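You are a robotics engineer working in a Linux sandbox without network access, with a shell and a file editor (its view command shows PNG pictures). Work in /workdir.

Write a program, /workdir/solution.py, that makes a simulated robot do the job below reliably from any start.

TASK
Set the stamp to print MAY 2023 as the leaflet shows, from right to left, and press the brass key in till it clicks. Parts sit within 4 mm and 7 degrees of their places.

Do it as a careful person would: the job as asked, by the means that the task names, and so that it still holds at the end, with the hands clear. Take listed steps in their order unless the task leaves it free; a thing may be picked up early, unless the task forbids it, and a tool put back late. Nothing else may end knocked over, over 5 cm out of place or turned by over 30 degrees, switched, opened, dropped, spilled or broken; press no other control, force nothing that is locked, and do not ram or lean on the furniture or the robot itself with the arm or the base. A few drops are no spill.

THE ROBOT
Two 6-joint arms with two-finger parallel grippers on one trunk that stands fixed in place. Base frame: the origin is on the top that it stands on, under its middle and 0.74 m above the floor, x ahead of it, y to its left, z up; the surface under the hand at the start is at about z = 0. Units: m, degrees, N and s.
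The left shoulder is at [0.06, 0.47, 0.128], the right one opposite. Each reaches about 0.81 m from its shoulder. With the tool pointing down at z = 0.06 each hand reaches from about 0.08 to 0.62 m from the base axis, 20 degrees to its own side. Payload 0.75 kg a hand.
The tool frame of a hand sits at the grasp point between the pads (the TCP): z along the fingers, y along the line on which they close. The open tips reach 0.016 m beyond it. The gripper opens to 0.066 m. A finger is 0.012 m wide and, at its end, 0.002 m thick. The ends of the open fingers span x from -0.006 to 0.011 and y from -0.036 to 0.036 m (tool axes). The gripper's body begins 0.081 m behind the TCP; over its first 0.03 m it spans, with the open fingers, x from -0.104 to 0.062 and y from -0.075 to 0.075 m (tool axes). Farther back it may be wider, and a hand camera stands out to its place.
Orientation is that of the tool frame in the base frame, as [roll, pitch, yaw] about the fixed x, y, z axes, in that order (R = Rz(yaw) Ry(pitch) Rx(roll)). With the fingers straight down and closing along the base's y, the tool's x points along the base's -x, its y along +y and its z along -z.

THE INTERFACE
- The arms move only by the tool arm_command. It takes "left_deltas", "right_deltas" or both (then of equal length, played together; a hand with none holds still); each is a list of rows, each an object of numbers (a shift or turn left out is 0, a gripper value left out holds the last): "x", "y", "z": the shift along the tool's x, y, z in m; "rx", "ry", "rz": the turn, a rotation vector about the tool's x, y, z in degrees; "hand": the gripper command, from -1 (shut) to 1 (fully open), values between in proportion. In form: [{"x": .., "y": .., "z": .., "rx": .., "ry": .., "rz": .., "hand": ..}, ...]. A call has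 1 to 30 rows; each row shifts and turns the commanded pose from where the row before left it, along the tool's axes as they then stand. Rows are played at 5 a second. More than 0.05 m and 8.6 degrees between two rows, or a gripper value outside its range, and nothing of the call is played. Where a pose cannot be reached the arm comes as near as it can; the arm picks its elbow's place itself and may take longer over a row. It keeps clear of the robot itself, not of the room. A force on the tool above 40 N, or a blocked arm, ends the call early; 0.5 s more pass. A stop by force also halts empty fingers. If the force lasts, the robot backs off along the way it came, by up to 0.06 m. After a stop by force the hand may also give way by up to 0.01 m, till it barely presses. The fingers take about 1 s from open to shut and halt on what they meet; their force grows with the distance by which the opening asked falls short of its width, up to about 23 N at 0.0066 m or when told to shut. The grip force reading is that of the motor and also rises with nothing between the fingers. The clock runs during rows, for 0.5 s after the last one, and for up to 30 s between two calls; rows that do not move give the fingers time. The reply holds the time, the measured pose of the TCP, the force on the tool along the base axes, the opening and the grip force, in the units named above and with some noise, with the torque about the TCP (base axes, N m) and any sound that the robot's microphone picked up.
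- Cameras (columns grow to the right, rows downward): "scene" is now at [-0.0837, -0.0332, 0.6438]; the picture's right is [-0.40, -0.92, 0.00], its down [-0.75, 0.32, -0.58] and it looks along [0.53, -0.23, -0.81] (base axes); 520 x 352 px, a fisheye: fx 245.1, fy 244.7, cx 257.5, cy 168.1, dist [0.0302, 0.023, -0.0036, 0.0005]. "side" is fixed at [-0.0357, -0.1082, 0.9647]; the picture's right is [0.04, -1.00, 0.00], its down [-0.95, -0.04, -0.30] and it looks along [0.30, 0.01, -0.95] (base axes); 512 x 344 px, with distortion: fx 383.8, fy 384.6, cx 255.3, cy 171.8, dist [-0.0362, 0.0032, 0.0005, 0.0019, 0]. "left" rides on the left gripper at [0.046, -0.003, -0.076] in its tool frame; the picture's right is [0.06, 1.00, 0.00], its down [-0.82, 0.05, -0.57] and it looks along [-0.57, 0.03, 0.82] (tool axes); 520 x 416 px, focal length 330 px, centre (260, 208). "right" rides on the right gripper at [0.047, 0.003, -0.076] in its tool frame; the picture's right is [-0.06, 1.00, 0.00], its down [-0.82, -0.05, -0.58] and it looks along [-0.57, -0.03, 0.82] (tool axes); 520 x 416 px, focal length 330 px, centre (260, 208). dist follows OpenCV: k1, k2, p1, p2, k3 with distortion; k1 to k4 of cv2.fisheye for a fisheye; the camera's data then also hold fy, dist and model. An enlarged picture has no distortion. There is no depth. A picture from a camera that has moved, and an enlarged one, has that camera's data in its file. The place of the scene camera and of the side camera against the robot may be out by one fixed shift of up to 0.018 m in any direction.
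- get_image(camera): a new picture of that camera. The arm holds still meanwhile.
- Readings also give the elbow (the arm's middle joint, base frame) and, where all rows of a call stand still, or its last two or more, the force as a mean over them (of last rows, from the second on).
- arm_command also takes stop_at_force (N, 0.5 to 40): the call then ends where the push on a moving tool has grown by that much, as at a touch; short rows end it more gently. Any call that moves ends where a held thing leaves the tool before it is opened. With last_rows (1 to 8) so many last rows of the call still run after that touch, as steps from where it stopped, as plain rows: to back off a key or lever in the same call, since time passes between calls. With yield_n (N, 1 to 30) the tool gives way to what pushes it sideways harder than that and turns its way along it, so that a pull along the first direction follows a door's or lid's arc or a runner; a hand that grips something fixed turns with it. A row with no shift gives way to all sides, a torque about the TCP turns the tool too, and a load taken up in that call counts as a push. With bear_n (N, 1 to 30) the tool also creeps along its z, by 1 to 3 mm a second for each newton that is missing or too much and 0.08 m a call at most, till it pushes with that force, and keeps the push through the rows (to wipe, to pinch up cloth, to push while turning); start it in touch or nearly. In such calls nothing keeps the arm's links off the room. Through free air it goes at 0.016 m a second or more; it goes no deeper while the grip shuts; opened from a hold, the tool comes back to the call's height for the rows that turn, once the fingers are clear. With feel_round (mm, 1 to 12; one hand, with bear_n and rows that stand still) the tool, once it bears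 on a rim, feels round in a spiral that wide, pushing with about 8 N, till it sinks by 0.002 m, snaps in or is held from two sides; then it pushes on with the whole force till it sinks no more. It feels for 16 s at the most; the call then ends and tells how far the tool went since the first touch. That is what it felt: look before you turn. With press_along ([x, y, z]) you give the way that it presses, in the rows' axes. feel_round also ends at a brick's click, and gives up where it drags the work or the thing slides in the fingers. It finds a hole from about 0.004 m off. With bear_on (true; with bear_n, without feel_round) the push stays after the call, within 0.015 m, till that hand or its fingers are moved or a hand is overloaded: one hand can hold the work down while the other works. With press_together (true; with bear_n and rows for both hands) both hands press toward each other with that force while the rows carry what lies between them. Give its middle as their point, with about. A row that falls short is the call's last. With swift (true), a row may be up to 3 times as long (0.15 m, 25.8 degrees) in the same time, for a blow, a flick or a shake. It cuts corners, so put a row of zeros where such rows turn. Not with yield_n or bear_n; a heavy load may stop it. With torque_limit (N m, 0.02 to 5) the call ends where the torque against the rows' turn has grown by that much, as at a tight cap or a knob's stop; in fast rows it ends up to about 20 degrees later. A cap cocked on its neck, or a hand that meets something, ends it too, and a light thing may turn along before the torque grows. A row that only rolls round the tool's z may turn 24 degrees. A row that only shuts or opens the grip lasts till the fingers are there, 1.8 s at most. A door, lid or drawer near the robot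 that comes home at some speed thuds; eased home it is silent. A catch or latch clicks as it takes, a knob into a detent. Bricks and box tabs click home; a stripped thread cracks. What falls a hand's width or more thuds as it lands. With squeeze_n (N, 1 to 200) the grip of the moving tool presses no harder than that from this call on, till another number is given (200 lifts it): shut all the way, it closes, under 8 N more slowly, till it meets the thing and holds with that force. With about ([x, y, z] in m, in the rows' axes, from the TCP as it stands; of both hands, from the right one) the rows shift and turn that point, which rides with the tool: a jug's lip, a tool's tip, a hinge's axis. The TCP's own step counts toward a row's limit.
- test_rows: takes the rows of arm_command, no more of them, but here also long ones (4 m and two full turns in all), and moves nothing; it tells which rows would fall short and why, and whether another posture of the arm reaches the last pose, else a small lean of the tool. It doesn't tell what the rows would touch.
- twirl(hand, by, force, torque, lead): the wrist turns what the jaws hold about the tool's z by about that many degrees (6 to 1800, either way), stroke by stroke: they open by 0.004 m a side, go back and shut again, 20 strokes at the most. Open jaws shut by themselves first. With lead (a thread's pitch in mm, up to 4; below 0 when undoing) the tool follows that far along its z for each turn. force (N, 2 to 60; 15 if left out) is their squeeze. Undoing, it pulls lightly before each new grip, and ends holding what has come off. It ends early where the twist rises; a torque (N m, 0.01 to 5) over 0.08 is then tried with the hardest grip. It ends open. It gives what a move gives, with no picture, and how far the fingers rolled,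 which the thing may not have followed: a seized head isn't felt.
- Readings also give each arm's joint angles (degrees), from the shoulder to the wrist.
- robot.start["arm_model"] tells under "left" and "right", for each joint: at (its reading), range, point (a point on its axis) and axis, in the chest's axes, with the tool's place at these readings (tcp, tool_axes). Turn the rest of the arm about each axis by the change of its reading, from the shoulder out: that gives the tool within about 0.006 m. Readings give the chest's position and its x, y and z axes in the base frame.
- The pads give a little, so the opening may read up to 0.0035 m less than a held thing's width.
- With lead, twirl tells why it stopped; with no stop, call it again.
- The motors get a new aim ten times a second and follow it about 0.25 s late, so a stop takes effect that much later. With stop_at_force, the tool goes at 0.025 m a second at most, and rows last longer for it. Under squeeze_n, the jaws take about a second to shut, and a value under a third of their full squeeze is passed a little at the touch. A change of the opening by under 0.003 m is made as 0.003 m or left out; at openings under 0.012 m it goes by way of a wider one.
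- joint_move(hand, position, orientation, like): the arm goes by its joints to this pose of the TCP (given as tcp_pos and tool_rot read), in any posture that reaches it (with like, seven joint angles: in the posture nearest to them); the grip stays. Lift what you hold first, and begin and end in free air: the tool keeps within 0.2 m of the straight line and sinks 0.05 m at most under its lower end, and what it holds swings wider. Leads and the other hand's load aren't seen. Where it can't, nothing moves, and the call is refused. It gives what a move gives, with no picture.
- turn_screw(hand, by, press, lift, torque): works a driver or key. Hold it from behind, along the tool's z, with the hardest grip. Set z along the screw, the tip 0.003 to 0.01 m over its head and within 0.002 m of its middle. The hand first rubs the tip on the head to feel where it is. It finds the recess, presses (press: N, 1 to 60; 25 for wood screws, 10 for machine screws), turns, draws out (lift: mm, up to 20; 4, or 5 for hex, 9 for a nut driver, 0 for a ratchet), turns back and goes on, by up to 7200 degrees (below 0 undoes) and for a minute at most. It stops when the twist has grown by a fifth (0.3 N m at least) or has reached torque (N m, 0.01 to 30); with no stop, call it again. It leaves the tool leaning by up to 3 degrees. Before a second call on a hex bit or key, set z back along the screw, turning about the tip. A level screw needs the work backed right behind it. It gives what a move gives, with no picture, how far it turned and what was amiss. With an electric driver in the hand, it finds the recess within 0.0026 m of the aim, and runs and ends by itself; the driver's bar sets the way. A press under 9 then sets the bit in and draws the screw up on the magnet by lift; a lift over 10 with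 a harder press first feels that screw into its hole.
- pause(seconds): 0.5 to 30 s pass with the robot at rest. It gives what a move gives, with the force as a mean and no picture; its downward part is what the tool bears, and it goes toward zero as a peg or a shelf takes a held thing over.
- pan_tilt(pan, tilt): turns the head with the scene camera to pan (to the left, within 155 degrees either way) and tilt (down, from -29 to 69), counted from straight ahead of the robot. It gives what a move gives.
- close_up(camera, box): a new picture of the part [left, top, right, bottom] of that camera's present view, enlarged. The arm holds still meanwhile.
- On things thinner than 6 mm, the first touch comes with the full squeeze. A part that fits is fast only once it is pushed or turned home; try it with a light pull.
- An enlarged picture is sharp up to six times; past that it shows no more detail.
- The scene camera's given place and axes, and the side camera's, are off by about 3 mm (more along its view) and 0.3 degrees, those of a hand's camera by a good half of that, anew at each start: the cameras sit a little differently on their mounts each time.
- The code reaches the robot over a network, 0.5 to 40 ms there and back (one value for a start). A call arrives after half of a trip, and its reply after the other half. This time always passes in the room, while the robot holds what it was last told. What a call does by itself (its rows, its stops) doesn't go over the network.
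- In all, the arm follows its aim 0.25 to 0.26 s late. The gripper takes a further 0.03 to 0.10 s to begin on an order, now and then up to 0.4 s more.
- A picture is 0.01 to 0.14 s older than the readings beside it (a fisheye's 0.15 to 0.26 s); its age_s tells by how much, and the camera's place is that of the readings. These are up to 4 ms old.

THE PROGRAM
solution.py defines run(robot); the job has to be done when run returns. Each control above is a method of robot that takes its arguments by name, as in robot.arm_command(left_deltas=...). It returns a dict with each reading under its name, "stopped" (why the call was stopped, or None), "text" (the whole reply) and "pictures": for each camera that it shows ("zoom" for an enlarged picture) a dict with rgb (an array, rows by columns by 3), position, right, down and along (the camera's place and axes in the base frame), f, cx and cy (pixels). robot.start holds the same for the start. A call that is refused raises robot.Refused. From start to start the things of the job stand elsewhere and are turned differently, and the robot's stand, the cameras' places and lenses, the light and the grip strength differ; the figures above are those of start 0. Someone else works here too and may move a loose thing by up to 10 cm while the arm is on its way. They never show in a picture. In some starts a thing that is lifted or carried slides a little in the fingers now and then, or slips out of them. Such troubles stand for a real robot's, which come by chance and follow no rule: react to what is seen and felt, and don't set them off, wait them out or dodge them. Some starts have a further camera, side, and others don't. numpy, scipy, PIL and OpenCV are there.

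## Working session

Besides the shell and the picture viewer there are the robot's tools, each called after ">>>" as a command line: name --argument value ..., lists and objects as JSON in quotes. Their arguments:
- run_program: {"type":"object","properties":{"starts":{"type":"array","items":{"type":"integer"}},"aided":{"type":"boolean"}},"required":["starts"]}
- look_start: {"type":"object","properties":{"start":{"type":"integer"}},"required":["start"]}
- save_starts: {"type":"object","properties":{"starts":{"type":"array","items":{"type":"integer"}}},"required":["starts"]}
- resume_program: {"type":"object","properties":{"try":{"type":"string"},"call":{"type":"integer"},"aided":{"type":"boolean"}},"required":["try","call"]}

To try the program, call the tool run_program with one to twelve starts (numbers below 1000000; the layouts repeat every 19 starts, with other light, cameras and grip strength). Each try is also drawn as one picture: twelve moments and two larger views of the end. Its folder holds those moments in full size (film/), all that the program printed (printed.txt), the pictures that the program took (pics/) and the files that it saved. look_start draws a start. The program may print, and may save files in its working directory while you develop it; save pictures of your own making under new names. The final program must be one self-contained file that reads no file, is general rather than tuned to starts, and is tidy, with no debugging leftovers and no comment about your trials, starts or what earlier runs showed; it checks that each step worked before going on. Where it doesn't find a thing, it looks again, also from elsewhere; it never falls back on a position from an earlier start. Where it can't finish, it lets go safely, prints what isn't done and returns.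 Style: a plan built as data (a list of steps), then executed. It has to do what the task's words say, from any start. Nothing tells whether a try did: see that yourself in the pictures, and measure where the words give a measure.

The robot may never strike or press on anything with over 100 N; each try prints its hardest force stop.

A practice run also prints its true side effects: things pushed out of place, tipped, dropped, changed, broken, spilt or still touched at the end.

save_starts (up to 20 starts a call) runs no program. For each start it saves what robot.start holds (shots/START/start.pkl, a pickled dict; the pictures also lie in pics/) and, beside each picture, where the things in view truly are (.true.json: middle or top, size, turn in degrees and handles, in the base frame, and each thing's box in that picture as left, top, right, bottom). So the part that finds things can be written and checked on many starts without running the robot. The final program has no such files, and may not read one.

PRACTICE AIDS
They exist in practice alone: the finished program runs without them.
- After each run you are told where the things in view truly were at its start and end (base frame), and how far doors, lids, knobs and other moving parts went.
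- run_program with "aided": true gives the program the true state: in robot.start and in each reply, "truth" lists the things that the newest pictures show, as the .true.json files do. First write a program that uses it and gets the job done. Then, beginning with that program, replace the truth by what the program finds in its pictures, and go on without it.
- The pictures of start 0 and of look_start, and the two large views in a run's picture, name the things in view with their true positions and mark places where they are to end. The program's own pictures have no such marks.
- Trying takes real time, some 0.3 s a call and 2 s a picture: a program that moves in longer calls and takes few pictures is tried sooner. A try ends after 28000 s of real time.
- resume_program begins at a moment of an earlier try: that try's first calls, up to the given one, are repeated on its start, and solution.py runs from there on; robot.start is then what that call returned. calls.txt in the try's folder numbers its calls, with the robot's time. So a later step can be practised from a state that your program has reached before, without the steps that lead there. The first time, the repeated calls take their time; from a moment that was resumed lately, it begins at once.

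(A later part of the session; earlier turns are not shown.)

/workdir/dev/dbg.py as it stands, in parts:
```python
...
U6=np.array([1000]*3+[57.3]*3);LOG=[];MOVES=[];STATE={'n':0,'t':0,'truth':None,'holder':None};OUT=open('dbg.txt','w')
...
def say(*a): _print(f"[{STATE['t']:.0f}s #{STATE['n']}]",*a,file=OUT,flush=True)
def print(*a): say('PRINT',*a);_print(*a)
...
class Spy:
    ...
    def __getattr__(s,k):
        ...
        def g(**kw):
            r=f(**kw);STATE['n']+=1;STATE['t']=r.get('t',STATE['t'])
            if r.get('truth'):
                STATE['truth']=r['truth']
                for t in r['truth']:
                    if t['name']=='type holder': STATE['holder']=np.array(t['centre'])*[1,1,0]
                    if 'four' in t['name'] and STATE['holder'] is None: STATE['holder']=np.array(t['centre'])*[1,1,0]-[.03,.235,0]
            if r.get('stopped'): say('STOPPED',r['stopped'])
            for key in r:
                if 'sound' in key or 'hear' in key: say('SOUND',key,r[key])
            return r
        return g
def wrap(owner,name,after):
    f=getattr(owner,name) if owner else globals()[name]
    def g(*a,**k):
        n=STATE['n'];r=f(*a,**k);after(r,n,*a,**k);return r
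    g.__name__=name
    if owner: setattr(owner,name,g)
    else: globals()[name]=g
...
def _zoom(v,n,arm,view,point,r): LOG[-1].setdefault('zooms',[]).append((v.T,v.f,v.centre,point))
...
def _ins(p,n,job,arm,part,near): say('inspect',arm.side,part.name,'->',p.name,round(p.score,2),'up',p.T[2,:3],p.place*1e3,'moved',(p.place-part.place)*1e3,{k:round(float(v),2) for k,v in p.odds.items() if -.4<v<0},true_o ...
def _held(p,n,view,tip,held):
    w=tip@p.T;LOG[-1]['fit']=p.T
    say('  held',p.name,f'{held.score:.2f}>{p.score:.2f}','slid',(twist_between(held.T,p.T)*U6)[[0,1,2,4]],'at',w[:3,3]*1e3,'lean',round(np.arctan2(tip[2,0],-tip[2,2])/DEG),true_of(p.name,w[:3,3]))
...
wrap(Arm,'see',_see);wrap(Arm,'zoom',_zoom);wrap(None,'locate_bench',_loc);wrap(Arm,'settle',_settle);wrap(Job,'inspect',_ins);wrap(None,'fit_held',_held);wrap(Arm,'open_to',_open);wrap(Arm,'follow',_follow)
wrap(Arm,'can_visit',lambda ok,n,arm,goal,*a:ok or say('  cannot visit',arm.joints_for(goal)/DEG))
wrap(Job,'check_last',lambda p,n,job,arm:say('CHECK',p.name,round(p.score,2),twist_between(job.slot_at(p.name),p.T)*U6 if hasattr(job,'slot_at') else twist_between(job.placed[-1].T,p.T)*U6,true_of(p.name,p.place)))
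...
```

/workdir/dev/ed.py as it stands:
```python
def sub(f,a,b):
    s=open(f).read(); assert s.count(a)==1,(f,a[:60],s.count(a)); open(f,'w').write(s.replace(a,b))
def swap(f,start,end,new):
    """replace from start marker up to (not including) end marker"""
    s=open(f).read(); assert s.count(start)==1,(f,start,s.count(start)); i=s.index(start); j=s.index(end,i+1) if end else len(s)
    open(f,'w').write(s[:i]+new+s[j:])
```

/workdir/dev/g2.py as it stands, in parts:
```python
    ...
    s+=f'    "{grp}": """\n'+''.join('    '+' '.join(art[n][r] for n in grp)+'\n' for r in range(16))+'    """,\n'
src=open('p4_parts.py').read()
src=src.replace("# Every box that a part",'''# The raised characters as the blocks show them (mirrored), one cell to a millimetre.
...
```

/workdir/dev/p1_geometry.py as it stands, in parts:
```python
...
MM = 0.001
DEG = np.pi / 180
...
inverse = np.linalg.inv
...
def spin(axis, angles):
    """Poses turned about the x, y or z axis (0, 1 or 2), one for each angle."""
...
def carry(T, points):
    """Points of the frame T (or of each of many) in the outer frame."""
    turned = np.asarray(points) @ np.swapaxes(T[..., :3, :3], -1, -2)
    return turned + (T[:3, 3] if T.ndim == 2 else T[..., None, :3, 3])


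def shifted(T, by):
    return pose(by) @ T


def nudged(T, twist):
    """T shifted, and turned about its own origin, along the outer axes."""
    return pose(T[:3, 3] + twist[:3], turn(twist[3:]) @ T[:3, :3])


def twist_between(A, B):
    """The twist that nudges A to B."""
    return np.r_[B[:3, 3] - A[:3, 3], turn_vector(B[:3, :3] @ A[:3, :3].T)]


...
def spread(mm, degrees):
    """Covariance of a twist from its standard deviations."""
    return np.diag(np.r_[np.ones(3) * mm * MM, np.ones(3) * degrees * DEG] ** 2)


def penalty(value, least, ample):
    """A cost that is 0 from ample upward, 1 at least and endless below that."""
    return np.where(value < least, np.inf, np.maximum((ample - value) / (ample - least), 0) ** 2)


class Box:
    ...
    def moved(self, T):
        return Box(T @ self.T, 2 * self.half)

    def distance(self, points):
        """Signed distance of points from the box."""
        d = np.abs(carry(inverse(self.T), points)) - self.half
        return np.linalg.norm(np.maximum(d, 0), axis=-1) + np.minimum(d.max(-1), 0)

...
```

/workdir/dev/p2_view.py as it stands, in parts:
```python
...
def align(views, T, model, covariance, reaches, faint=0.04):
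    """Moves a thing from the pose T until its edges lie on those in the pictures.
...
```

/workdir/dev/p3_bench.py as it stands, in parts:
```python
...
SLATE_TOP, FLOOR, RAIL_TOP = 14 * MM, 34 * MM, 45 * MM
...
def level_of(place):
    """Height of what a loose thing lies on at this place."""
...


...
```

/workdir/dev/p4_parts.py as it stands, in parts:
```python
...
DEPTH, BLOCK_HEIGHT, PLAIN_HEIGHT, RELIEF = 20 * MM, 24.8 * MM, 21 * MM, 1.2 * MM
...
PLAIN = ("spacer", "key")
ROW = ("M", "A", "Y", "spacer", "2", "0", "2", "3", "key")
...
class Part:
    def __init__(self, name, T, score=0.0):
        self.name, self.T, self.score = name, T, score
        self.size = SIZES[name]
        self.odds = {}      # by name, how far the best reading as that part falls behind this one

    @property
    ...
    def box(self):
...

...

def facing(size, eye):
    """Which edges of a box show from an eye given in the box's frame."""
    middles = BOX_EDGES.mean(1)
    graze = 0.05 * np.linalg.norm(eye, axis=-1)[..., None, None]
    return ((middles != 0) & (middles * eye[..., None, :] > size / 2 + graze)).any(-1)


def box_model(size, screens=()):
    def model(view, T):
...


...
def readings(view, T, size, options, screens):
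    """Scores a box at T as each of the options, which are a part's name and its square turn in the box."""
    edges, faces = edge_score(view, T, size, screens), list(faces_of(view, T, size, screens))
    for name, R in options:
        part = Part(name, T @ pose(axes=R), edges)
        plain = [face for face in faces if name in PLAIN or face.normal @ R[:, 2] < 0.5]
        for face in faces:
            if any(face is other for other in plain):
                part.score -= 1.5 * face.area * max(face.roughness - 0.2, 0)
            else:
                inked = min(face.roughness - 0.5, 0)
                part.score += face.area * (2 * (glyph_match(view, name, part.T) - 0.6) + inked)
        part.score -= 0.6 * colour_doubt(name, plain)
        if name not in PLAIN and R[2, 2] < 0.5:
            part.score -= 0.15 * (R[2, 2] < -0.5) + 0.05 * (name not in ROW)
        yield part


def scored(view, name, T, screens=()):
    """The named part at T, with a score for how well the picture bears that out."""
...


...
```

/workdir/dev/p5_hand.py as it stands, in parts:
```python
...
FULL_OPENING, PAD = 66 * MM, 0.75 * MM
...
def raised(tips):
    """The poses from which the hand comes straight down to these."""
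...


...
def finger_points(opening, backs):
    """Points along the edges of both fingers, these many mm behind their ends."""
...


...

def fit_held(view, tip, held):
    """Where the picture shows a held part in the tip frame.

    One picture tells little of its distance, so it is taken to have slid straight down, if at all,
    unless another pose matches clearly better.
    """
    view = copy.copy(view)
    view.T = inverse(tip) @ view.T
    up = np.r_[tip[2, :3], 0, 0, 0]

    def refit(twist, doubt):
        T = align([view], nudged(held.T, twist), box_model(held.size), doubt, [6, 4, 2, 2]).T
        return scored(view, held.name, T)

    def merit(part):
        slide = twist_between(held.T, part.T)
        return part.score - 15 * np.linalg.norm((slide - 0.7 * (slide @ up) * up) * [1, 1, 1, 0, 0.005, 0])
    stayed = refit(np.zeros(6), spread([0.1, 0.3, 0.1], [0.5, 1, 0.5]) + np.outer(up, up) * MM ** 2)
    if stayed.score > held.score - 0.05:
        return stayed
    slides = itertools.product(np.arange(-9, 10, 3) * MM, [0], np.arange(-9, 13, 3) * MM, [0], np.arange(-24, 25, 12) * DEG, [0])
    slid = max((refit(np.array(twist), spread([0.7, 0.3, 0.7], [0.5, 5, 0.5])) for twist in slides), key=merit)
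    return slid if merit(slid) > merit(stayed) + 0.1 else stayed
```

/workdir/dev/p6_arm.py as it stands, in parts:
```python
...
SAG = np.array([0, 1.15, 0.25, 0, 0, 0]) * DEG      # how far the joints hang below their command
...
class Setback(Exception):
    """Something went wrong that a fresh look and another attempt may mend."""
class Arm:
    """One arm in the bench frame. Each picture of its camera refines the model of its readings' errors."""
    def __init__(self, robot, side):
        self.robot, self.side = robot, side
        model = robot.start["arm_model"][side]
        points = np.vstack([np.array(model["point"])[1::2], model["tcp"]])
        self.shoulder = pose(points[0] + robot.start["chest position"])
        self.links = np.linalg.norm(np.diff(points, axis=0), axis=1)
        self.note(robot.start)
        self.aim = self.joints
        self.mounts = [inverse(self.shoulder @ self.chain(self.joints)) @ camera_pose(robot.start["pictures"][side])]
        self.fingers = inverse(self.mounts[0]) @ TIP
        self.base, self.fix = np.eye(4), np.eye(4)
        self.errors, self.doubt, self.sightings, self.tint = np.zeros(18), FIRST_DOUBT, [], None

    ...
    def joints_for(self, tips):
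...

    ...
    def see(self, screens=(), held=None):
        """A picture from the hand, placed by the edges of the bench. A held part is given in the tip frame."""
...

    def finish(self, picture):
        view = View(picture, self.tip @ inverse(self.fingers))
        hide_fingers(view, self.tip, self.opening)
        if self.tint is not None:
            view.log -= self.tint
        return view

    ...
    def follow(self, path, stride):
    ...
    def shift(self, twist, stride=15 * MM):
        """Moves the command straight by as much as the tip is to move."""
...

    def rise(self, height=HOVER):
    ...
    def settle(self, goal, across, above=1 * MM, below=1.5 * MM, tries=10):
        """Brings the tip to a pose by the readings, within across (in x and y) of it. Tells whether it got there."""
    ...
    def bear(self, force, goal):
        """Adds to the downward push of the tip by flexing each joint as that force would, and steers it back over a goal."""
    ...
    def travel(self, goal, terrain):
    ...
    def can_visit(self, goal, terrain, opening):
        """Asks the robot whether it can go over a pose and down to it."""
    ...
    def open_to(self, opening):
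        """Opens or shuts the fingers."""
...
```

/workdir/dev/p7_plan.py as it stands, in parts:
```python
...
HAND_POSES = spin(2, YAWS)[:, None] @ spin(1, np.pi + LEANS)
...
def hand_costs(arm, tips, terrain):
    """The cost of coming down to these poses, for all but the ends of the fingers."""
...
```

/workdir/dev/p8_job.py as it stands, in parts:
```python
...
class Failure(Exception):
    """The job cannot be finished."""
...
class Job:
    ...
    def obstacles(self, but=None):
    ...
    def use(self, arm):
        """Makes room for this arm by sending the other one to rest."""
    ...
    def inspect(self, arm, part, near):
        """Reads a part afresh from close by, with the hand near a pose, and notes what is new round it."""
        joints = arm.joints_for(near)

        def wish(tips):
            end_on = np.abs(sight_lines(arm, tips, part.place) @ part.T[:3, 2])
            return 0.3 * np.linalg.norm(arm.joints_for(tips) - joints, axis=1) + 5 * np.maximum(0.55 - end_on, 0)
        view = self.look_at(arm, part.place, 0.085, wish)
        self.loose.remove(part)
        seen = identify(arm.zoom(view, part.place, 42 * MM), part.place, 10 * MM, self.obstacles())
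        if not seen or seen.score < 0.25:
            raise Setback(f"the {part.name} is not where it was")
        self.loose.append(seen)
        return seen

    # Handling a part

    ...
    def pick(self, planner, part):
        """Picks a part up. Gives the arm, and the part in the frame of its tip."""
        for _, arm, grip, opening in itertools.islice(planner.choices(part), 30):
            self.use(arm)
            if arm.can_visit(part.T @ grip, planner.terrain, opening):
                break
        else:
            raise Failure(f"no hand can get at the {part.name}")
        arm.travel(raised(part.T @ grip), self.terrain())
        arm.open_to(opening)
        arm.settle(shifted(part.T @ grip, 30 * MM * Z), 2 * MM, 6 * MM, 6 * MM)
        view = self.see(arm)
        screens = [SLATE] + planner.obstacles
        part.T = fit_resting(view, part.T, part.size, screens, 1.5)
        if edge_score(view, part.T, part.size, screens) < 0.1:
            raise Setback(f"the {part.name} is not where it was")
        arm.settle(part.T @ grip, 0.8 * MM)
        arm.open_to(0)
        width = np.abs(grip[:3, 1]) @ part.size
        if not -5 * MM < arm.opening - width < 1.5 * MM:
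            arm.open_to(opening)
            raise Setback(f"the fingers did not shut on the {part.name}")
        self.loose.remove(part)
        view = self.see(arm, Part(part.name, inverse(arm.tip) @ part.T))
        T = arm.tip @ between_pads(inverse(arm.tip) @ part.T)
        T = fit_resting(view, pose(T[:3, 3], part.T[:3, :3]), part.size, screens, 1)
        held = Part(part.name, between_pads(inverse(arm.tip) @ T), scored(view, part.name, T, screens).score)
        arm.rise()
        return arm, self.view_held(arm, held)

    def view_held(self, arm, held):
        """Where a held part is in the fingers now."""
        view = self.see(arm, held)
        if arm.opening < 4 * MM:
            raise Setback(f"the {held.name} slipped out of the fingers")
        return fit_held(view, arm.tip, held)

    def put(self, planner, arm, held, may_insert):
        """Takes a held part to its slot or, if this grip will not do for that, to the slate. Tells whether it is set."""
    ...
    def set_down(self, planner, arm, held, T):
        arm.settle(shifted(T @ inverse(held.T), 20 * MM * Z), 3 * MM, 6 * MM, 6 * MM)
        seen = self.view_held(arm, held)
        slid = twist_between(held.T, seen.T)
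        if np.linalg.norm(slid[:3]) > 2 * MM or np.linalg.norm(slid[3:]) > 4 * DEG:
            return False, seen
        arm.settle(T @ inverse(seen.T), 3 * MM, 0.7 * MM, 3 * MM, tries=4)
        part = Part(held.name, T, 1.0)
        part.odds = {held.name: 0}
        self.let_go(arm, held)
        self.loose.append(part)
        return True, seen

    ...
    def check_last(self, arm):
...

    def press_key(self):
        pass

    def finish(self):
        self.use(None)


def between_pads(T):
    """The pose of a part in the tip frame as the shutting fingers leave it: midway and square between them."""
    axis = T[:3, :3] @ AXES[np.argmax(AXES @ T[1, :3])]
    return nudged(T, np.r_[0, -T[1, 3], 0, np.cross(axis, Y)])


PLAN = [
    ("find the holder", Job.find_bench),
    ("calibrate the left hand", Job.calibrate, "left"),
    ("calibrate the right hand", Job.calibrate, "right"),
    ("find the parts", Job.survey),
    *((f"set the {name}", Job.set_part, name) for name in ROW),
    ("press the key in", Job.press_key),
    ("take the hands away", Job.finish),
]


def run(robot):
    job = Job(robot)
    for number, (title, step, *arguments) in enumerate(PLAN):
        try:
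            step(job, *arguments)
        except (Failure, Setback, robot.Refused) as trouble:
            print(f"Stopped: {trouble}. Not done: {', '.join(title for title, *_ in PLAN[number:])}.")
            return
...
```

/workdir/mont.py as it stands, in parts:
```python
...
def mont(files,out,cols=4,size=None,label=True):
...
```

```bash
cd /workdir; python3 - <<'E'
import cv2,numpy as np
from mont import mont
mont([f'runs/002_start0/pics/{n:03d}_zoom.png' for n in range(5,11)],'/tmp/m.png',3,500)
E
```

```text
(no output)
```

View /tmp/m.png

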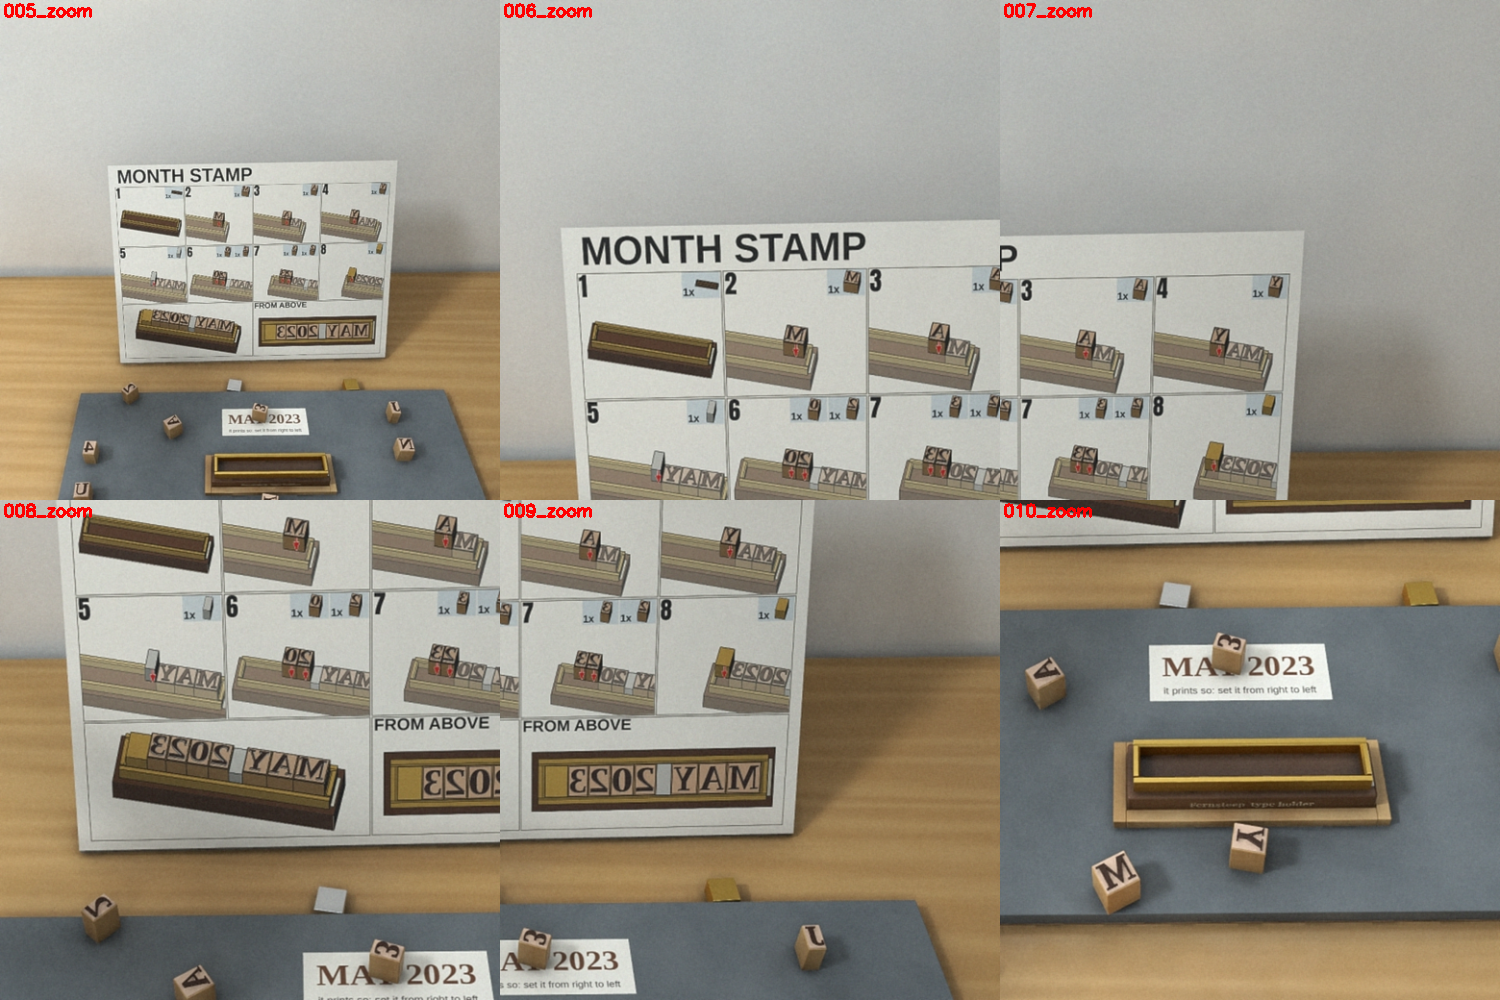

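```bash
cd /workdir; cat > solution.py <<'E'
def run(robot):
    print(robot.start['text'][:200])
    def show(r,full=False):
        print({k:v for k,v in r.items() if k not in('text','pictures','truth') and not k.startswith(('left','chest','head','right_j','right_el','right_mom','right_tool'))})
        if full: print(r['text'])
    show(robot.arm_command(right_deltas=[{'z':0.001}]),True)
    for k in range(5): show(robot.arm_command(right_deltas=[{'z':0.004}]*2))
    r=robot.arm_command(right_deltas=[{}]*15,bear_n=20);show(r);print(r['text'][:600])
E
```

```text
(no output)
```

>>> resume_program --try "020_start2" --call 115

```text
start 2: the program ran to its end; ended at 151 s after 7 calls; force stops 0; side effects: type holder is still touched; type lock is still touched; picture: runs/021_start2/film.png
truly, at the start (base frame, m): letter m block middle [0.365, -0.089, 0.027], turned -43.0 degrees; letter a block middle [0.19, 0.231, 0.009], turned -80.0 degrees; letter y block middle [0.398, -0.051, 0.027], turned -171.0 degrees; blank spacer middle [0.266, 0.262, 0.005], turned 177.0 degrees; figure two block middle [0.189, -0.126, 0.013], turned 41.0 degrees; figure zero block middle [0.433, 0.027, 0.027], turned 161.0 degrees; figure two block middle [0.254, -0.117, 0.027], turned -75.0 degrees; figure three block middle [0.222, -0.188, 0.027], turned 67.0 degrees; locking key middle [0.308, -0.126, 0.021], turned -61.0 degrees; letter j block middle [0.39, -0.205, 0.027], turned -89.0 degrees; letter n block middle [0.33, -0.205, 0.027], turned -91.0 degrees; type holder middle [0.3, -0.025, 0.03], turned -90.0 degrees; typesetting slate middle [0.33, -0.025, 0.011], turned -90.0 degrees; letter u block middle [0.27, 0.21, 0.027], turned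 -88.0 degrees; figure four block middle [0.33, 0.21, 0.027], turned -92.0 degrees; stamp leaflet middle [0.598, 0.011, 0.133], turned -91.0 degrees
truly, at the end (base frame, m): letter m block middle [0.365, -0.089, 0.027], turned -43.0 degrees; letter a block middle [0.19, 0.231, 0.009], turned -80.0 degrees; letter y block middle [0.398, -0.051, 0.027], turned -171.0 degrees; blank spacer middle [0.266, 0.262, 0.005], turned 177.0 degrees; figure two block middle [0.189, -0.126, 0.013], turned 41.0 degrees; figure zero block middle [0.433, 0.027, 0.027], turned 161.0 degrees; figure two block middle [0.254, -0.117, 0.027], turned -75.0 degrees; figure three block middle [0.222, -0.188, 0.027], turned 67.0 degrees; locking key middle [0.301, 0.035, 0.045], turned -90.0 degrees; type holder middle [0.3, -0.025, 0.029], turned -90.0 degrees; typesetting slate middle [0.33, -0.025, 0.011], turned -90.0 degrees; figure four block middle [0.33, 0.21, 0.027], turned -92.0 degrees; letter u block middle [0.27, 0.21, 0.027], turned -88.0 degrees; letter n block middle [0.33, -0.205, 0.027], turned -91.0 degrees; letter j block middle [0.39, -0.205, 0.027], turned -89.0 degrees; stamp leaflet middle [0.598, 0.011, 0.133], turned -91.0 degrees
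, 0.071]
right_tool_rot: [-177.2, -1.7, 85.0]
right_contact_force: [7.0, 13.9, 1.6]
right_moment: [-0.23, 0.17, -0.04]
right_opening: 0.0189
right_grasp_force: 27.9
right_joint angles: [63.1, 44.9, 0.0, 50.4, 3.3, 84.1, 157.7]
right_elbow: [0.175, -0.2439, 0.2979]
right joints allow a turn about the tool's z of: [10.0, -330.0]
chest position: [-0.0, -0.0001, 0.1279]
chest axes: [[1.0, 0.0, 0.0], [0.0, 1.0, 0.0], [0.0, 0.0, 1.0]]
head pan, tilt: [-0.1, 60.0]
{'stopped': None, 't': 143.7, 'right_tcp_pos': [0.3008, 0.0293, 0.0674], 'right_contact_force': [7.7, 14.5, 5.8], 'right_opening': 0.0189, 'right_grasp_force': 27.8, "right joints allow a turn about the tool's z of": [10.0, -330.0]}
{'stopped': None, 't': 144.7, 'right_tcp_pos': [0.3011, 0.0301, 0.067], 'right_contact_force': [5.1, 10.8, 9.0], 'right_opening': 0.0189, 'right_grasp_force': 28.3, "right joints allow a turn about the tool's z of": [10.0, -330.0]}
{'stopped': None, 't': 145.6, 'right_tcp_pos': [0.301, 0.0318, 0.0666], 'right_contact_force': [4.1, 6.8, 13.8], 'right_opening': 0.0189, 'right_grasp_force': 28.0, "right joints allow a turn about the tool's z of": [10.0, -330.0]}
{'stopped': None, 't': 146.5, 'right_tcp_pos': [0.301, 0.0328, 0.0654], 'right_contact_force': [4.1, 4.6, 16.3], 'right_opening': 0.0189, 'right_grasp_force': 28.6, "right joints allow a turn about the tool's z of": [10.0, -330.0]}
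{'stopped': None, 't': 147.4, 'right_tcp_pos': [0.3014, 0.0339, 0.0626], 'right_contact_force': [1.1, 1.5, 21.0], 'right_opening': 0.0191, 'right_grasp_force': 27.9, "right joints allow a turn about the tool's z of": [10.0, -330.0]}
{'stopped': None, 't': 150.9, 'right_tcp_pos': [0.3015, 0.034, 0.0623], 'right_contact_force': [0.2, -2.1, 23.6], 'right_mean force': [0.95, -1.07, 22.35], 'right_opening': 0.0189, 'right_grasp_force': 28.1, "right joints allow a turn about the tool's z of": [10.0, -330.0]}
t: 150.9
left_tcp_pos: [0.2774, 0.4411, 0.2719]
left_tool_rot: [180.0, 0.6, -179.9]
left_contact_force: [0.5, 0.4, 0.1]
left_mean force: [0.16, -0.06, 0.13]
left_moment: [0.0, -0.03, 0.0]
left_opening: 0.0659
left_grasp_force: 0.1
left_joint angles: [7.6, -26.2, 0.0, 107.0, 0.0, 98.6, 7.6]
left_elbow: [-0.0179, 0.48, 0.4241]
right_tcp_pos: [0.3015, 0.034, 0.0623]
right_tool_rot: [-178.4, -4.3, 85.0]
right_contact_force: [0.2, -2.1, 23.6]
right_mean force: [0.95, -1.07, 22.35]
right_moment: [-0.45, 0.36, 0.02]
right_opening: 0.0189
right_grasp_force: 28.1
right_joint angles: [63.3, 43.5, 0.0, 5
```

```bash
cd /workdir; cat > solution.py <<'E'
def run(robot):
    def show(r):
        print(r['right_tcp_pos'],r['right_contact_force'],r['right_opening'],[l for l in r['text'].split('\n') if not l.startswith(('left','chest','head ','right','t:'))])
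    show(robot.start)
    for k in range(2): show(robot.arm_command(right_deltas=[{'z':0.003}]*2))
    show(robot.arm_command(right_deltas=[{'hand':-0.1}]))
    show(robot.arm_command(right_deltas=[{'z':-0.01}]*5))
    show(robot.arm_command(right_deltas=[{'hand':-1}]))
    show(robot.arm_command(right_deltas=[{'z':0.005}]*8))
    for f in (10,20,30): show(robot.arm_command(right_deltas=[{}]*15,bear_n=f))
    show(robot.pause(seconds=3))
    robot.get_image(camera='right')
E
```

```text
(no output)
```

>>> resume_program --try "020_start2" --call 115

```text
start 2: the program ran to its end; ended at 164 s after 11 calls; force stops 0; side effects: type holder is still touched; picture: runs/022_start2/film.png
truly, at the start (base frame, m): letter m block middle [0.365, -0.089, 0.027], turned -43.0 degrees; letter a block middle [0.19, 0.231, 0.009], turned -80.0 degrees; letter y block middle [0.398, -0.051, 0.027], turned -171.0 degrees; blank spacer middle [0.266, 0.262, 0.005], turned 177.0 degrees; figure two block middle [0.189, -0.126, 0.013], turned 41.0 degrees; figure zero block middle [0.433, 0.027, 0.027], turned 161.0 degrees; figure two block middle [0.254, -0.117, 0.027], turned -75.0 degrees; figure three block middle [0.222, -0.188, 0.027], turned 67.0 degrees; locking key middle [0.308, -0.126, 0.021], turned -61.0 degrees; letter j block middle [0.39, -0.205, 0.027], turned -89.0 degrees; letter n block middle [0.33, -0.205, 0.027], turned -91.0 degrees; type holder middle [0.3, -0.025, 0.03], turned -90.0 degrees; typesetting slate middle [0.33, -0.025, 0.011], turned -90.0 degrees; letter u block middle [0.27, 0.21, 0.027], turned -88.0 degrees; figure four block middle [0.33, 0.21, 0.027], turned -92.0 degrees; stamp leaflet middle [0.598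, 0.011, 0.133], turned -91.0 degrees
truly, at the end (base frame, m): letter m block middle [0.365, -0.089, 0.027], turned -43.0 degrees; letter a block middle [0.19, 0.231, 0.009], turned -80.0 degrees; letter y block middle [0.398, -0.051, 0.027], turned -171.0 degrees; blank spacer middle [0.266, 0.262, 0.005], turned 177.0 degrees; figure two block middle [0.189, -0.126, 0.013], turned 41.0 degrees; figure zero block middle [0.433, 0.027, 0.027], turned 161.0 degrees; figure two block middle [0.254, -0.117, 0.027], turned -75.0 degrees; figure three block middle [0.222, -0.188, 0.027], turned 67.0 degrees; locking key middle [0.301, 0.012, 0.041], turned -149.0 degrees; type holder middle [0.3, -0.024, 0.03], turned -90.0 degrees; typesetting slate middle [0.33, -0.025, 0.011], turned -90.0 degrees; figure four block middle [0.33, 0.21, 0.027], turned -92.0 degrees; letter u block middle [0.27, 0.21, 0.027], turned -88.0 degrees; letter n block middle [0.33, -0.205, 0.027], turned -91.0 degrees; letter j block middle [0.39, -0.205, 0.027], turned -89.0 degrees; stamp leaflet middle [0.598, 0.011, 0.133], turned -91.0 degrees
[0.301, 0.0295, 0.0718] [8.0, 16.1, 1.0] 0.0189 []
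[0.3008, 0.0299, 0.0677] [6.1, 11.9, -0.2] 0.0189 []
[0.3009, 0.0301, 0.0671] [7.4, 14.0, 7.1] 0.0189 []
[0.3009, 0.0301, 0.0655] [5.7, 10.9, 2.1] 0.03 []
[0.3011, 0.0277, 0.1025] [-1.7, -1.9, -6.1] 0.03 []
[0.302, 0.0286, 0.1048] [2.7, 3.6, -3.2] 0.0 []
[0.303, 0.0308, 0.079] [4.7, 10.0, 3.1] 0.0 []
[0.303, 0.0337, 0.0728] [5.6, 8.4, 13.6] 0.0 []
[0.3041, 0.0363, 0.0723] [3.7, 2.7, 22.9] 0.0 []
[0.305, 0.0391, 0.062] [0.8, -2.8, 31.8] 0.0 []
[0.3051, 0.0392, 0.062] [-0.6, -4.4, 32.8] 0.0 []
```

```bash
cd /workdir/dev
python3 - <<'E'
from ed import *
swap('p5_hand.py','def fit_held(',None,'''def fit_held(view, tip, held, screens):
    """Where the picture shows a held part in the tip frame.

    One picture tells little of its distance, so it is taken to have slid straight down, if at all,
    unless another pose matches clearly better.
    """
    screens = [box.moved(inverse(tip)) for box in screens if box.distance(tip[:3, 3]) < 30 * MM]
    view = copy.copy(view)
    view.T = inverse(tip) @ view.T
    up = np.r_[tip[2, :3], 0, 0, 0]

    def refit(twist, doubt):
        T = align([view], nudged(held.T, twist), box_model(held.size, screens), doubt, [6, 4, 2, 2]).T
        return scored(view, held.name, T, screens)

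    def merit(part):
        slide = twist_between(held.T, part.T)
        return part.score - 30 * np.linalg.norm((slide - 0.8 * (slide @ up) * up) * [1, 1, 1, 0, 0.005, 0])
    stayed = refit(np.zeros(6), spread([0.1, 0.3, 0.1], [0.5, 1, 0.5]) + np.outer(up, up) * MM ** 2)
    if stayed.score > held.score - 0.05:
        return stayed
    slides = itertools.product(np.arange(-6, 7, 3) * MM, [0], np.arange(-9, 13, 3) * MM, [0], np.arange(-24, 25, 12) * DEG, [0])
    slid = max((refit(np.array(twist), spread([0.4, 0.3, 0.4], [0.5, 5, 0.5]) + np.outer(up, up) * MM ** 2) for twist in slides), key=merit)
    return slid if merit(slid) > merit(stayed) + 0.1 else stayed
''')
sub('p4_parts.py','''            part.score -= 0.15 * (R[2, 2] < -0.5) + 0.05 * (name not in ROW)
''','''            part.score -= 0.15 * (R[2, 2] < -0.5) + 0.05 * (name not in ROW)
        part.score -= 0.2 * (name in PLAIN and abs(R[2, 0]) > 0.5)
''')
sub('p4_parts.py','''        self.odds = {}      # by name, how far the best reading as that part falls behind this one
''','''        self.odds = {name: 0.0}     # by name, how far the best reading as that part falls behind this one
        self.gauged = False         # whether the fingers have told a plain part's depth from its height
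''')
sub('p4_parts.py','''

def facing(''','''
    def swap_depth_and_height(self):
        self.T = self.T @ spin(1, np.pi / 2)
        self.T[2, 3] = level_of(self.place) + np.abs(self.T[2, :3]) @ self.size / 2


def facing(''')
sub('p6_arm.py','''        self.errors, self.doubt,''','''        self.give = 1.1 * MM        # by how much the opening reads less than the width of what is held
        self.errors, self.doubt,''')
sub('p8_job.py','''            raise Setback(f"the {part.name} is not where it was")
        self.loose.append(seen)
''','''            raise Setback(f"the {part.name} is not where it was")
        if part.gauged and seen.name == part.name and abs(seen.T[:3, 0] @ part.T[:3, 2]) > 0.9:
            seen.swap_depth_and_height()
        self.loose.append(seen)
''')
sub('p8_job.py','''        if not -5 * MM < arm.opening - width < 1.5 * MM:
            arm.open_to(opening)
            raise Setback(f"the fingers did not shut on the {part.name}")
''','''        felt = arm.opening + arm.give
        if abs(felt - width) > 1.6 * MM:
            arm.open_to(opening)
            raise Setback(f"the fingers did not shut on the {part.name}")
        if part.name not in PLAIN:
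            arm.give += 0.5 * (width - felt)
        elif abs(felt - width) > abs(felt + width - DEPTH - PLAIN_HEIGHT) and not part.gauged:
            arm.open_to(opening)
            arm.rise()
            part.swap_depth_and_height()
            part.gauged = True
            return self.pick(planner, part)
''')
sub('p8_job.py','return fit_held(view, arm.tip, held)','return fit_held(view, arm.tip, held, self.obstacles())')
sub('p8_job.py','''        part = Part(held.name, T, 1.0)
        part.odds = {held.name: 0}
''','''        part = Part(held.name, T, 1.0)
        part.gauged = held.name in PLAIN
''')
swap('p8_job.py','    def press_key(','    def finish(','''    def press_key(self):
        """Pushes on the key with the shut fingertips, harder and harder, till it clicks."""
        block, key = self.placed[-2:]
        tips = shifted(HAND_POSES.reshape(-1, 4, 4), key.place + [0, 1 * MM, key.size[2] / 2])
        room = block.box.distance(carry(tips, finger_points(0, (0, 3, 6, 9)))).min(-1)
        terrain = self.terrain()
        costs = np.array([hand_costs(arm, tips, terrain) + 0.2 * np.linalg.norm(arm.joints_for(tips) - arm.joints, axis=1)
                          for arm in self.arms]) + penalty(room, 0.5 * MM, 2 * MM) + 20 * (1 + tips[:, 2, 2])
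        for k, i in zip(*np.unravel_index(np.argsort(costs, None)[:20], costs.shape)):
            arm, tip = self.arms[k], tips[i]
            self.use(arm)
            if arm.can_visit(tip, terrain, 0):
                break
        else:
            raise Failure("no hand can get at the key")
        arm.travel(raised(tip), terrain)
        arm.open_to(0)
        arm.settle(shifted(tip, 14 * MM * Z), 1.5 * MM, 4 * MM, 4 * MM)
        self.see(arm)
        arm.settle(shifted(tip, 4 * MM * Z), 0.8 * MM, 3 * MM, 3 * MM)
        arm.shift(twist_between(arm.tip, shifted(tip, -2 * MM * Z)), 4 * MM)
        for _ in range(14):
            arm.bear(2.5, tip)
            if "click" in arm.reply["text"] or arm.force[2] > 36:
                break
        arm.follow([arm.joints - SAG], 6 * MM)
        arm.rise()
        arm.open_to(FULL_OPENING)
        self.check_last(arm)

''')
sub('dbg.py',"def _held(p,n,view,tip,held):","def _held(p,n,view,tip,held,screens):")
sub('dbg.py',"""            for key in r:
                if 'sound' in key or 'hear' in key: say('SOUND',key,r[key])
""","""            if k in('arm_command','joint_move','pause'):
                for l in r['text'].split('\\n'):
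                    if l and not l.startswith(('left','chest','head ','right','t:','stopped')): say('TEXT',l,[q for q in r if not q.startswith(('left','right','chest'))])
""")
sub('dbg.py',"wrap(Arm,'can_visit'","wrap(Arm,'bear',lambda r,n,arm,f,goal:say('  bear',twist_between(goal,arm.tip)*U6,'F',arm.force))\nwrap(Arm,'can_visit'")
E
python3 build.py dbg.py; python3 t3.py 2>&1 | cut -c1-220 | tail -14
```

```text
Traceback (most recent call last):
  File "/workdir/dev/t3.py", line 20, in <module>
    mont(ims,'/workdir/pics/a.png',4)
    ~~~~^^^^^^^^^^^^^^^^^^^^^^^^^^^^^
  File "/workdir/mont.py", line 5, in mont
    H=max(i.shape[0] for i in ims);W=max(i.shape[1] for i in ims)
ValueError: max() iterable argument is empty
```

>>> run_program --starts '[12,0,8,15]' --aided true

```text
start 12: the program ran to its end; ended at 687 s after 571 calls; force stops 1, the hardest at 40 N; side effects: none; picture: runs/023_start12/film.png
truly, at the start (base frame, m): letter m block middle [0.363, -0.073, 0.027], turned 50.0 degrees; letter a block middle [0.396, -0.024, 0.027], turned -48.0 degrees; letter y block middle [0.373, -0.156, 0.027], turned 102.0 degrees; blank spacer middle [0.321, -0.15, 0.025], turned -25.0 degrees; figure two block middle [0.377, -0.326, 0.013], turned 64.0 degrees; figure zero block middle [0.236, -0.321, 0.013], turned 42.0 degrees; figure two block middle [0.225, 0.199, 0.027], turned 141.0 degrees; figure three block middle [0.32, -0.322, 0.013], turned -67.0 degrees; locking key middle [0.18, -0.195, 0.007], turned -7.0 degrees; type holder middle [0.3, -0.025, 0.03], turned -90.0 degrees; typesetting slate middle [0.33, -0.025, 0.011], turned -90.0 degrees; letter j block middle [0.39, -0.205, 0.027], turned -89.0 degrees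; letter n block middle [0.33, -0.205, 0.027], turned -91.0 degrees; letter u block middle [0.27, 0.21, 0.027], turned -88.0 degrees; figure four block middle [0.33, 0.21, 0.027], turned -92.0 degrees; stamp leaflet middle [0.589, -0.041, 0.133], turned -97.0 degrees
truly, at the end (base frame, m): letter m block middle [0.3, -0.082, 0.047], turned -90.0 degrees; letter a block middle [0.3, -0.063, 0.047], turned -90.0 degrees; letter y block middle [0.3, -0.046, 0.047], turned -90.0 degrees; blank spacer middle [0.3, -0.033, 0.045], turned 90.0 degrees; figure two block middle [0.3, -0.022, 0.047], turned -90.0 degrees; figure zero block middle [0.3, -0.008, 0.047], turned -90.0 degrees; figure two block middle [0.3, 0.006, 0.047], turned -90.0 degrees; figure three block middle [0.3, 0.019, 0.047], turned -90.0 degrees; locking key middle [0.3, 0.033, 0.045], turned -90.0 degrees; type holder middle [0.3, -0.025, 0.03], turned -90.0 degrees; typesetting slate middle [0.33, -0.025, 0.011], turned -90.0 degrees; letter u block middle [0.27, 0.21, 0.027], turned -88.0 degrees; figure four block middle [0.33, 0.21, 0.027], turned -92.0 degrees; letter n block middle [0.33, -0.205, 0.027], turned -91.0 degrees; letter j block middle [0.39, -0.205, 0.027], turned -89.0 degrees; stamp leaflet middle [0.589, -0.041, 0.133], turned -97.0 degrees
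the 2 is not where it was; looking again
Stopped: the right arm was stopped: stopped in row 2 (right hand): the force on the tool passed its limit at 40 N (the readings are from after the stop); the commanded pose is now the measured one. Not done: press the key in, take the hands away.
sim 687 calls 571 real 1105 cpu 118

start 0: the program ran to its end; ended at 1358 s after 1135 calls; force stops 1, the hardest at 40 N; side effects: none; picture: runs/023_start0/film.png
truly, at the start (base frame, m): letter m block middle [0.233, 0.006, 0.027], turned -63.0 degrees; letter a block middle [0.369, 0.053, 0.027], turned 33.0 degrees; letter y block middle [0.253, -0.071, 0.027], turned 169.0 degrees; blank spacer middle [0.456, -0.035, 0.005], turned -33.0 degrees; figure two block middle [0.428, 0.118, 0.027], turned -134.0 degrees; figure zero block middle [0.279, -0.386, 0.013], turned -94.0 degrees; figure two block middle [0.186, 0.097, 0.013], turned 53.0 degrees; figure three block middle [0.391, -0.068, 0.027], turned 161.0 degrees; locking key middle [0.451, -0.21, 0.007], turned -179.0 degrees; figure four block middle [0.33, 0.16, 0.027], turned -92.0 degrees; letter n block middle [0.33, -0.255, 0.027], turned -91.0 degrees; letter j block middle [0.39, -0.255, 0.027], turned -89.0 degrees; letter u block middle [0.27, 0.16, 0.027], turned -88.0 degrees; type holder middle [0.3, -0.075, 0.03], turned -90.0 degrees; typesetting slate middle [0.33, -0.075, 0.011], turned -90.0 degrees; stamp leaflet middle [0.605, -0.064, 0.133], turned -89.0 degrees
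truly, at the end (base frame, m): letter m block middle [0.3, -0.131, 0.047], turned -90.0 degrees; letter a block middle [0.3, -0.112, 0.047], turned -90.0 degrees; letter y block middle [0.3, -0.095, 0.047], turned -90.0 degrees; blank spacer middle [0.3, -0.082, 0.045], turned 89.0 degrees; figure two block middle [0.3, -0.071, 0.047], turned -91.0 degrees; figure zero block middle [0.301, -0.057, 0.047], turned 89.0 degrees; figure two block middle [0.3, -0.043, 0.047], turned -91.0 degrees; figure three block middle [0.3, -0.029, 0.047], turned -91.0 degrees; locking key middle [0.301, -0.015, 0.054], turned -92.0 degrees; type holder middle [0.3, -0.074, 0.03], turned -90.0 degrees; typesetting slate middle [0.33, -0.075, 0.011], turned -90.0 degrees; figure four block middle [0.33, 0.16, 0.027], turned -92.0 degrees; letter u block middle [0.27, 0.16, 0.027], turned -88.0 degrees; letter n block middle [0.33, -0.255, 0.027], turned -91.0 degrees; letter j block middle [0.39, -0.255, 0.027], turned -89.0 degrees; stamp leaflet middle [0.605, -0.064, 0.133], turned -89.0 degrees
the key is not where it was; looking again
the key is not where it was; looking again
Stopped: the right arm was stopped: stopped in row 1 (right hand): the force on the tool passed its limit at 40 N (the readings are from after the stop); the commanded pose is now the measured one. Not done: press the key in, take the hands away.
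sim 1358 calls 1135 real 2508 cpu 248

start 8: the program ran to its end; ended at 573 s after 509 calls; force stops 1, the hardest at 42 N; side effects: none; picture: runs/023_start8/film.png
truly, at the start (base frame, m): letter m block middle [0.325, 0.046, 0.027], turned -130.0 degrees; letter a block middle [0.245, -0.14, 0.027], turned -105.0 degrees; letter y block middle [0.334, -0.063, 0.027], turned -113.0 degrees; blank spacer middle [0.326, 0.108, 0.025], turned 132.0 degrees; figure two block middle [0.132, 0.134, 0.027], turned -126.0 degrees; figure zero block middle [0.292, -0.322, 0.013], turned 144.0 degrees; figure two block middle [0.145, 0.178, 0.027], turned -80.0 degrees; figure three block middle [0.125, -0.003, 0.027], turned -44.0 degrees; locking key middle [0.328, -0.205, 0.021], turned -85.0 degrees; stamp leaflet middle [0.509, -0.038, 0.133], turned -88.0 degrees; figure four block middle [0.23, 0.21, 0.027], turned -92.0 degrees; letter j block middle [0.29, -0.205, 0.027], turned -89.0 degrees; type holder middle [0.2, -0.025, 0.03], turned -90.0 degrees; typesetting slate middle [0.23, -0.025, 0.011], turned -90.0 degrees; letter n block middle [0.23, -0.205, 0.027], turned -91.0 degrees; letter u block middle [0.17, 0.21, 0.027], turned -88.0 degrees
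truly, at the end (base frame, m): letter m block middle [0.201, -0.082, 0.047], turned -90.0 degrees; letter a block middle [0.2, -0.063, 0.047], turned -90.0 degrees; letter y block middle [0.201, -0.046, 0.047], turned -90.0 degrees; blank spacer middle [0.201, -0.033, 0.045], turned 90.0 degrees; figure two block middle [0.201, 0.006, 0.047], turned -90.0 degrees; figure zero block middle [0.201, -0.008, 0.047], turned 90.0 degrees; figure two block middle [0.2, -0.022, 0.047], turned -90.0 degrees; figure three block middle [0.201, 0.019, 0.047], turned -90.0 degrees; locking key middle [0.2, 0.033, 0.045], turned 90.0 degrees; type holder middle [0.2, -0.026, 0.03], turned -90.0 degrees; typesetting slate middle [0.23, -0.025, 0.011], turned -90.0 degrees; letter u block middle [0.17, 0.21, 0.027], turned -88.0 degrees; figure four block middle [0.23, 0.21, 0.027], turned -92.0 degrees; letter n block middle [0.23, -0.205, 0.027], turned -91.0 degrees; letter j block middle [0.29, -0.205, 0.027], turned -89.0 degrees; stamp leaflet middle [0.509, -0.038, 0.133], turned -88.0 degrees
Stopped: the left arm was stopped: stopped in row 1 (left hand): the force on the tool passed its limit at 42 N (the readings are from after the stop); the commanded pose is now the measured one. Not done: press the key in, take the hands away.
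sim 573 calls 509 real 917 cpu 91

start 15: the program ran to its end; ended at 706 s after 550 calls; force stops 1, the hardest at 40 N; side effects: none; picture: runs/023_start15/film.png
truly, at the start (base frame, m): letter m block middle [0.2, 0.128, 0.013], turned -25.0 degrees; letter a block middle [0.249, 0.265, 0.009], turned -73.0 degrees; letter y block middle [0.234, 0.023, 0.027], turned 56.0 degrees; blank spacer middle [0.389, 0.184, 0.025], turned -135.0 degrees; figure two block middle [0.43, -0.117, 0.027], turned 19.0 degrees; figure zero block middle [0.387, -0.267, 0.027], turned 160.0 degrees; figure two block middle [0.277, -0.134, 0.027], turned 165.0 degrees; figure three block middle [0.241, 0.068, 0.027], turned -142.0 degrees; locking key middle [0.434, -0.066, 0.021], turned -4.0 degrees; letter n block middle [0.33, -0.205, 0.027], turned -91.0 degrees; figure four block middle [0.33, 0.21, 0.027], turned -92.0 degrees; letter j block middle [0.39, -0.205, 0.027], turned -89.0 degrees; letter u block middle [0.27, 0.21, 0.027], turned -87.0 degrees; type holder middle [0.3, -0.025, 0.03], turned -90.0 degrees; typesetting slate middle [0.33, -0.025, 0.011], turned -90.0 degrees; stamp leaflet middle [0.589, 0.0, 0.133], turned -86.0 degrees
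truly, at the end (base frame, m): letter m block middle [0.3, -0.082, 0.047], turned -90.0 degrees; letter a block middle [0.3, -0.062, 0.047], turned -90.0 degrees; letter y block middle [0.3, -0.045, 0.047], turned -90.0 degrees; blank spacer middle [0.3, -0.033, 0.045], turned -90.0 degrees; figure two block middle [0.3, 0.006, 0.047], turned -90.0 degrees; figure zero block middle [0.3, -0.008, 0.047], turned 90.0 degrees; figure two block middle [0.3, -0.022, 0.047], turned -90.0 degrees; figure three block middle [0.3, 0.02, 0.047], turned -90.0 degrees; locking key middle [0.3, 0.034, 0.046], turned 90.0 degrees; type holder middle [0.3, -0.025, 0.03], turned -90.0 degrees; typesetting slate middle [0.33, -0.025, 0.011], turned -90.0 degrees; figure four block middle [0.33, 0.21, 0.027], turned -92.0 degrees; letter u block middle [0.27, 0.21, 0.027], turned -87.0 degrees; letter n block middle [0.33, -0.205, 0.027], turned -91.0 degrees; letter j block middle [0.39, -0.205, 0.027], turned -89.0 degrees; stamp leaflet middle [0.589, 0.0, 0.133], turned -86.0 degrees
Stopped: the left arm was stopped: stopped in row 3 (left hand): the force on the tool passed its limit at 40 N (the readings are from after the stop); the commanded pose is now the measured one. Not done: press the key in, take the hands away.
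sim 706 calls 550 real 1133 cpu 125
```

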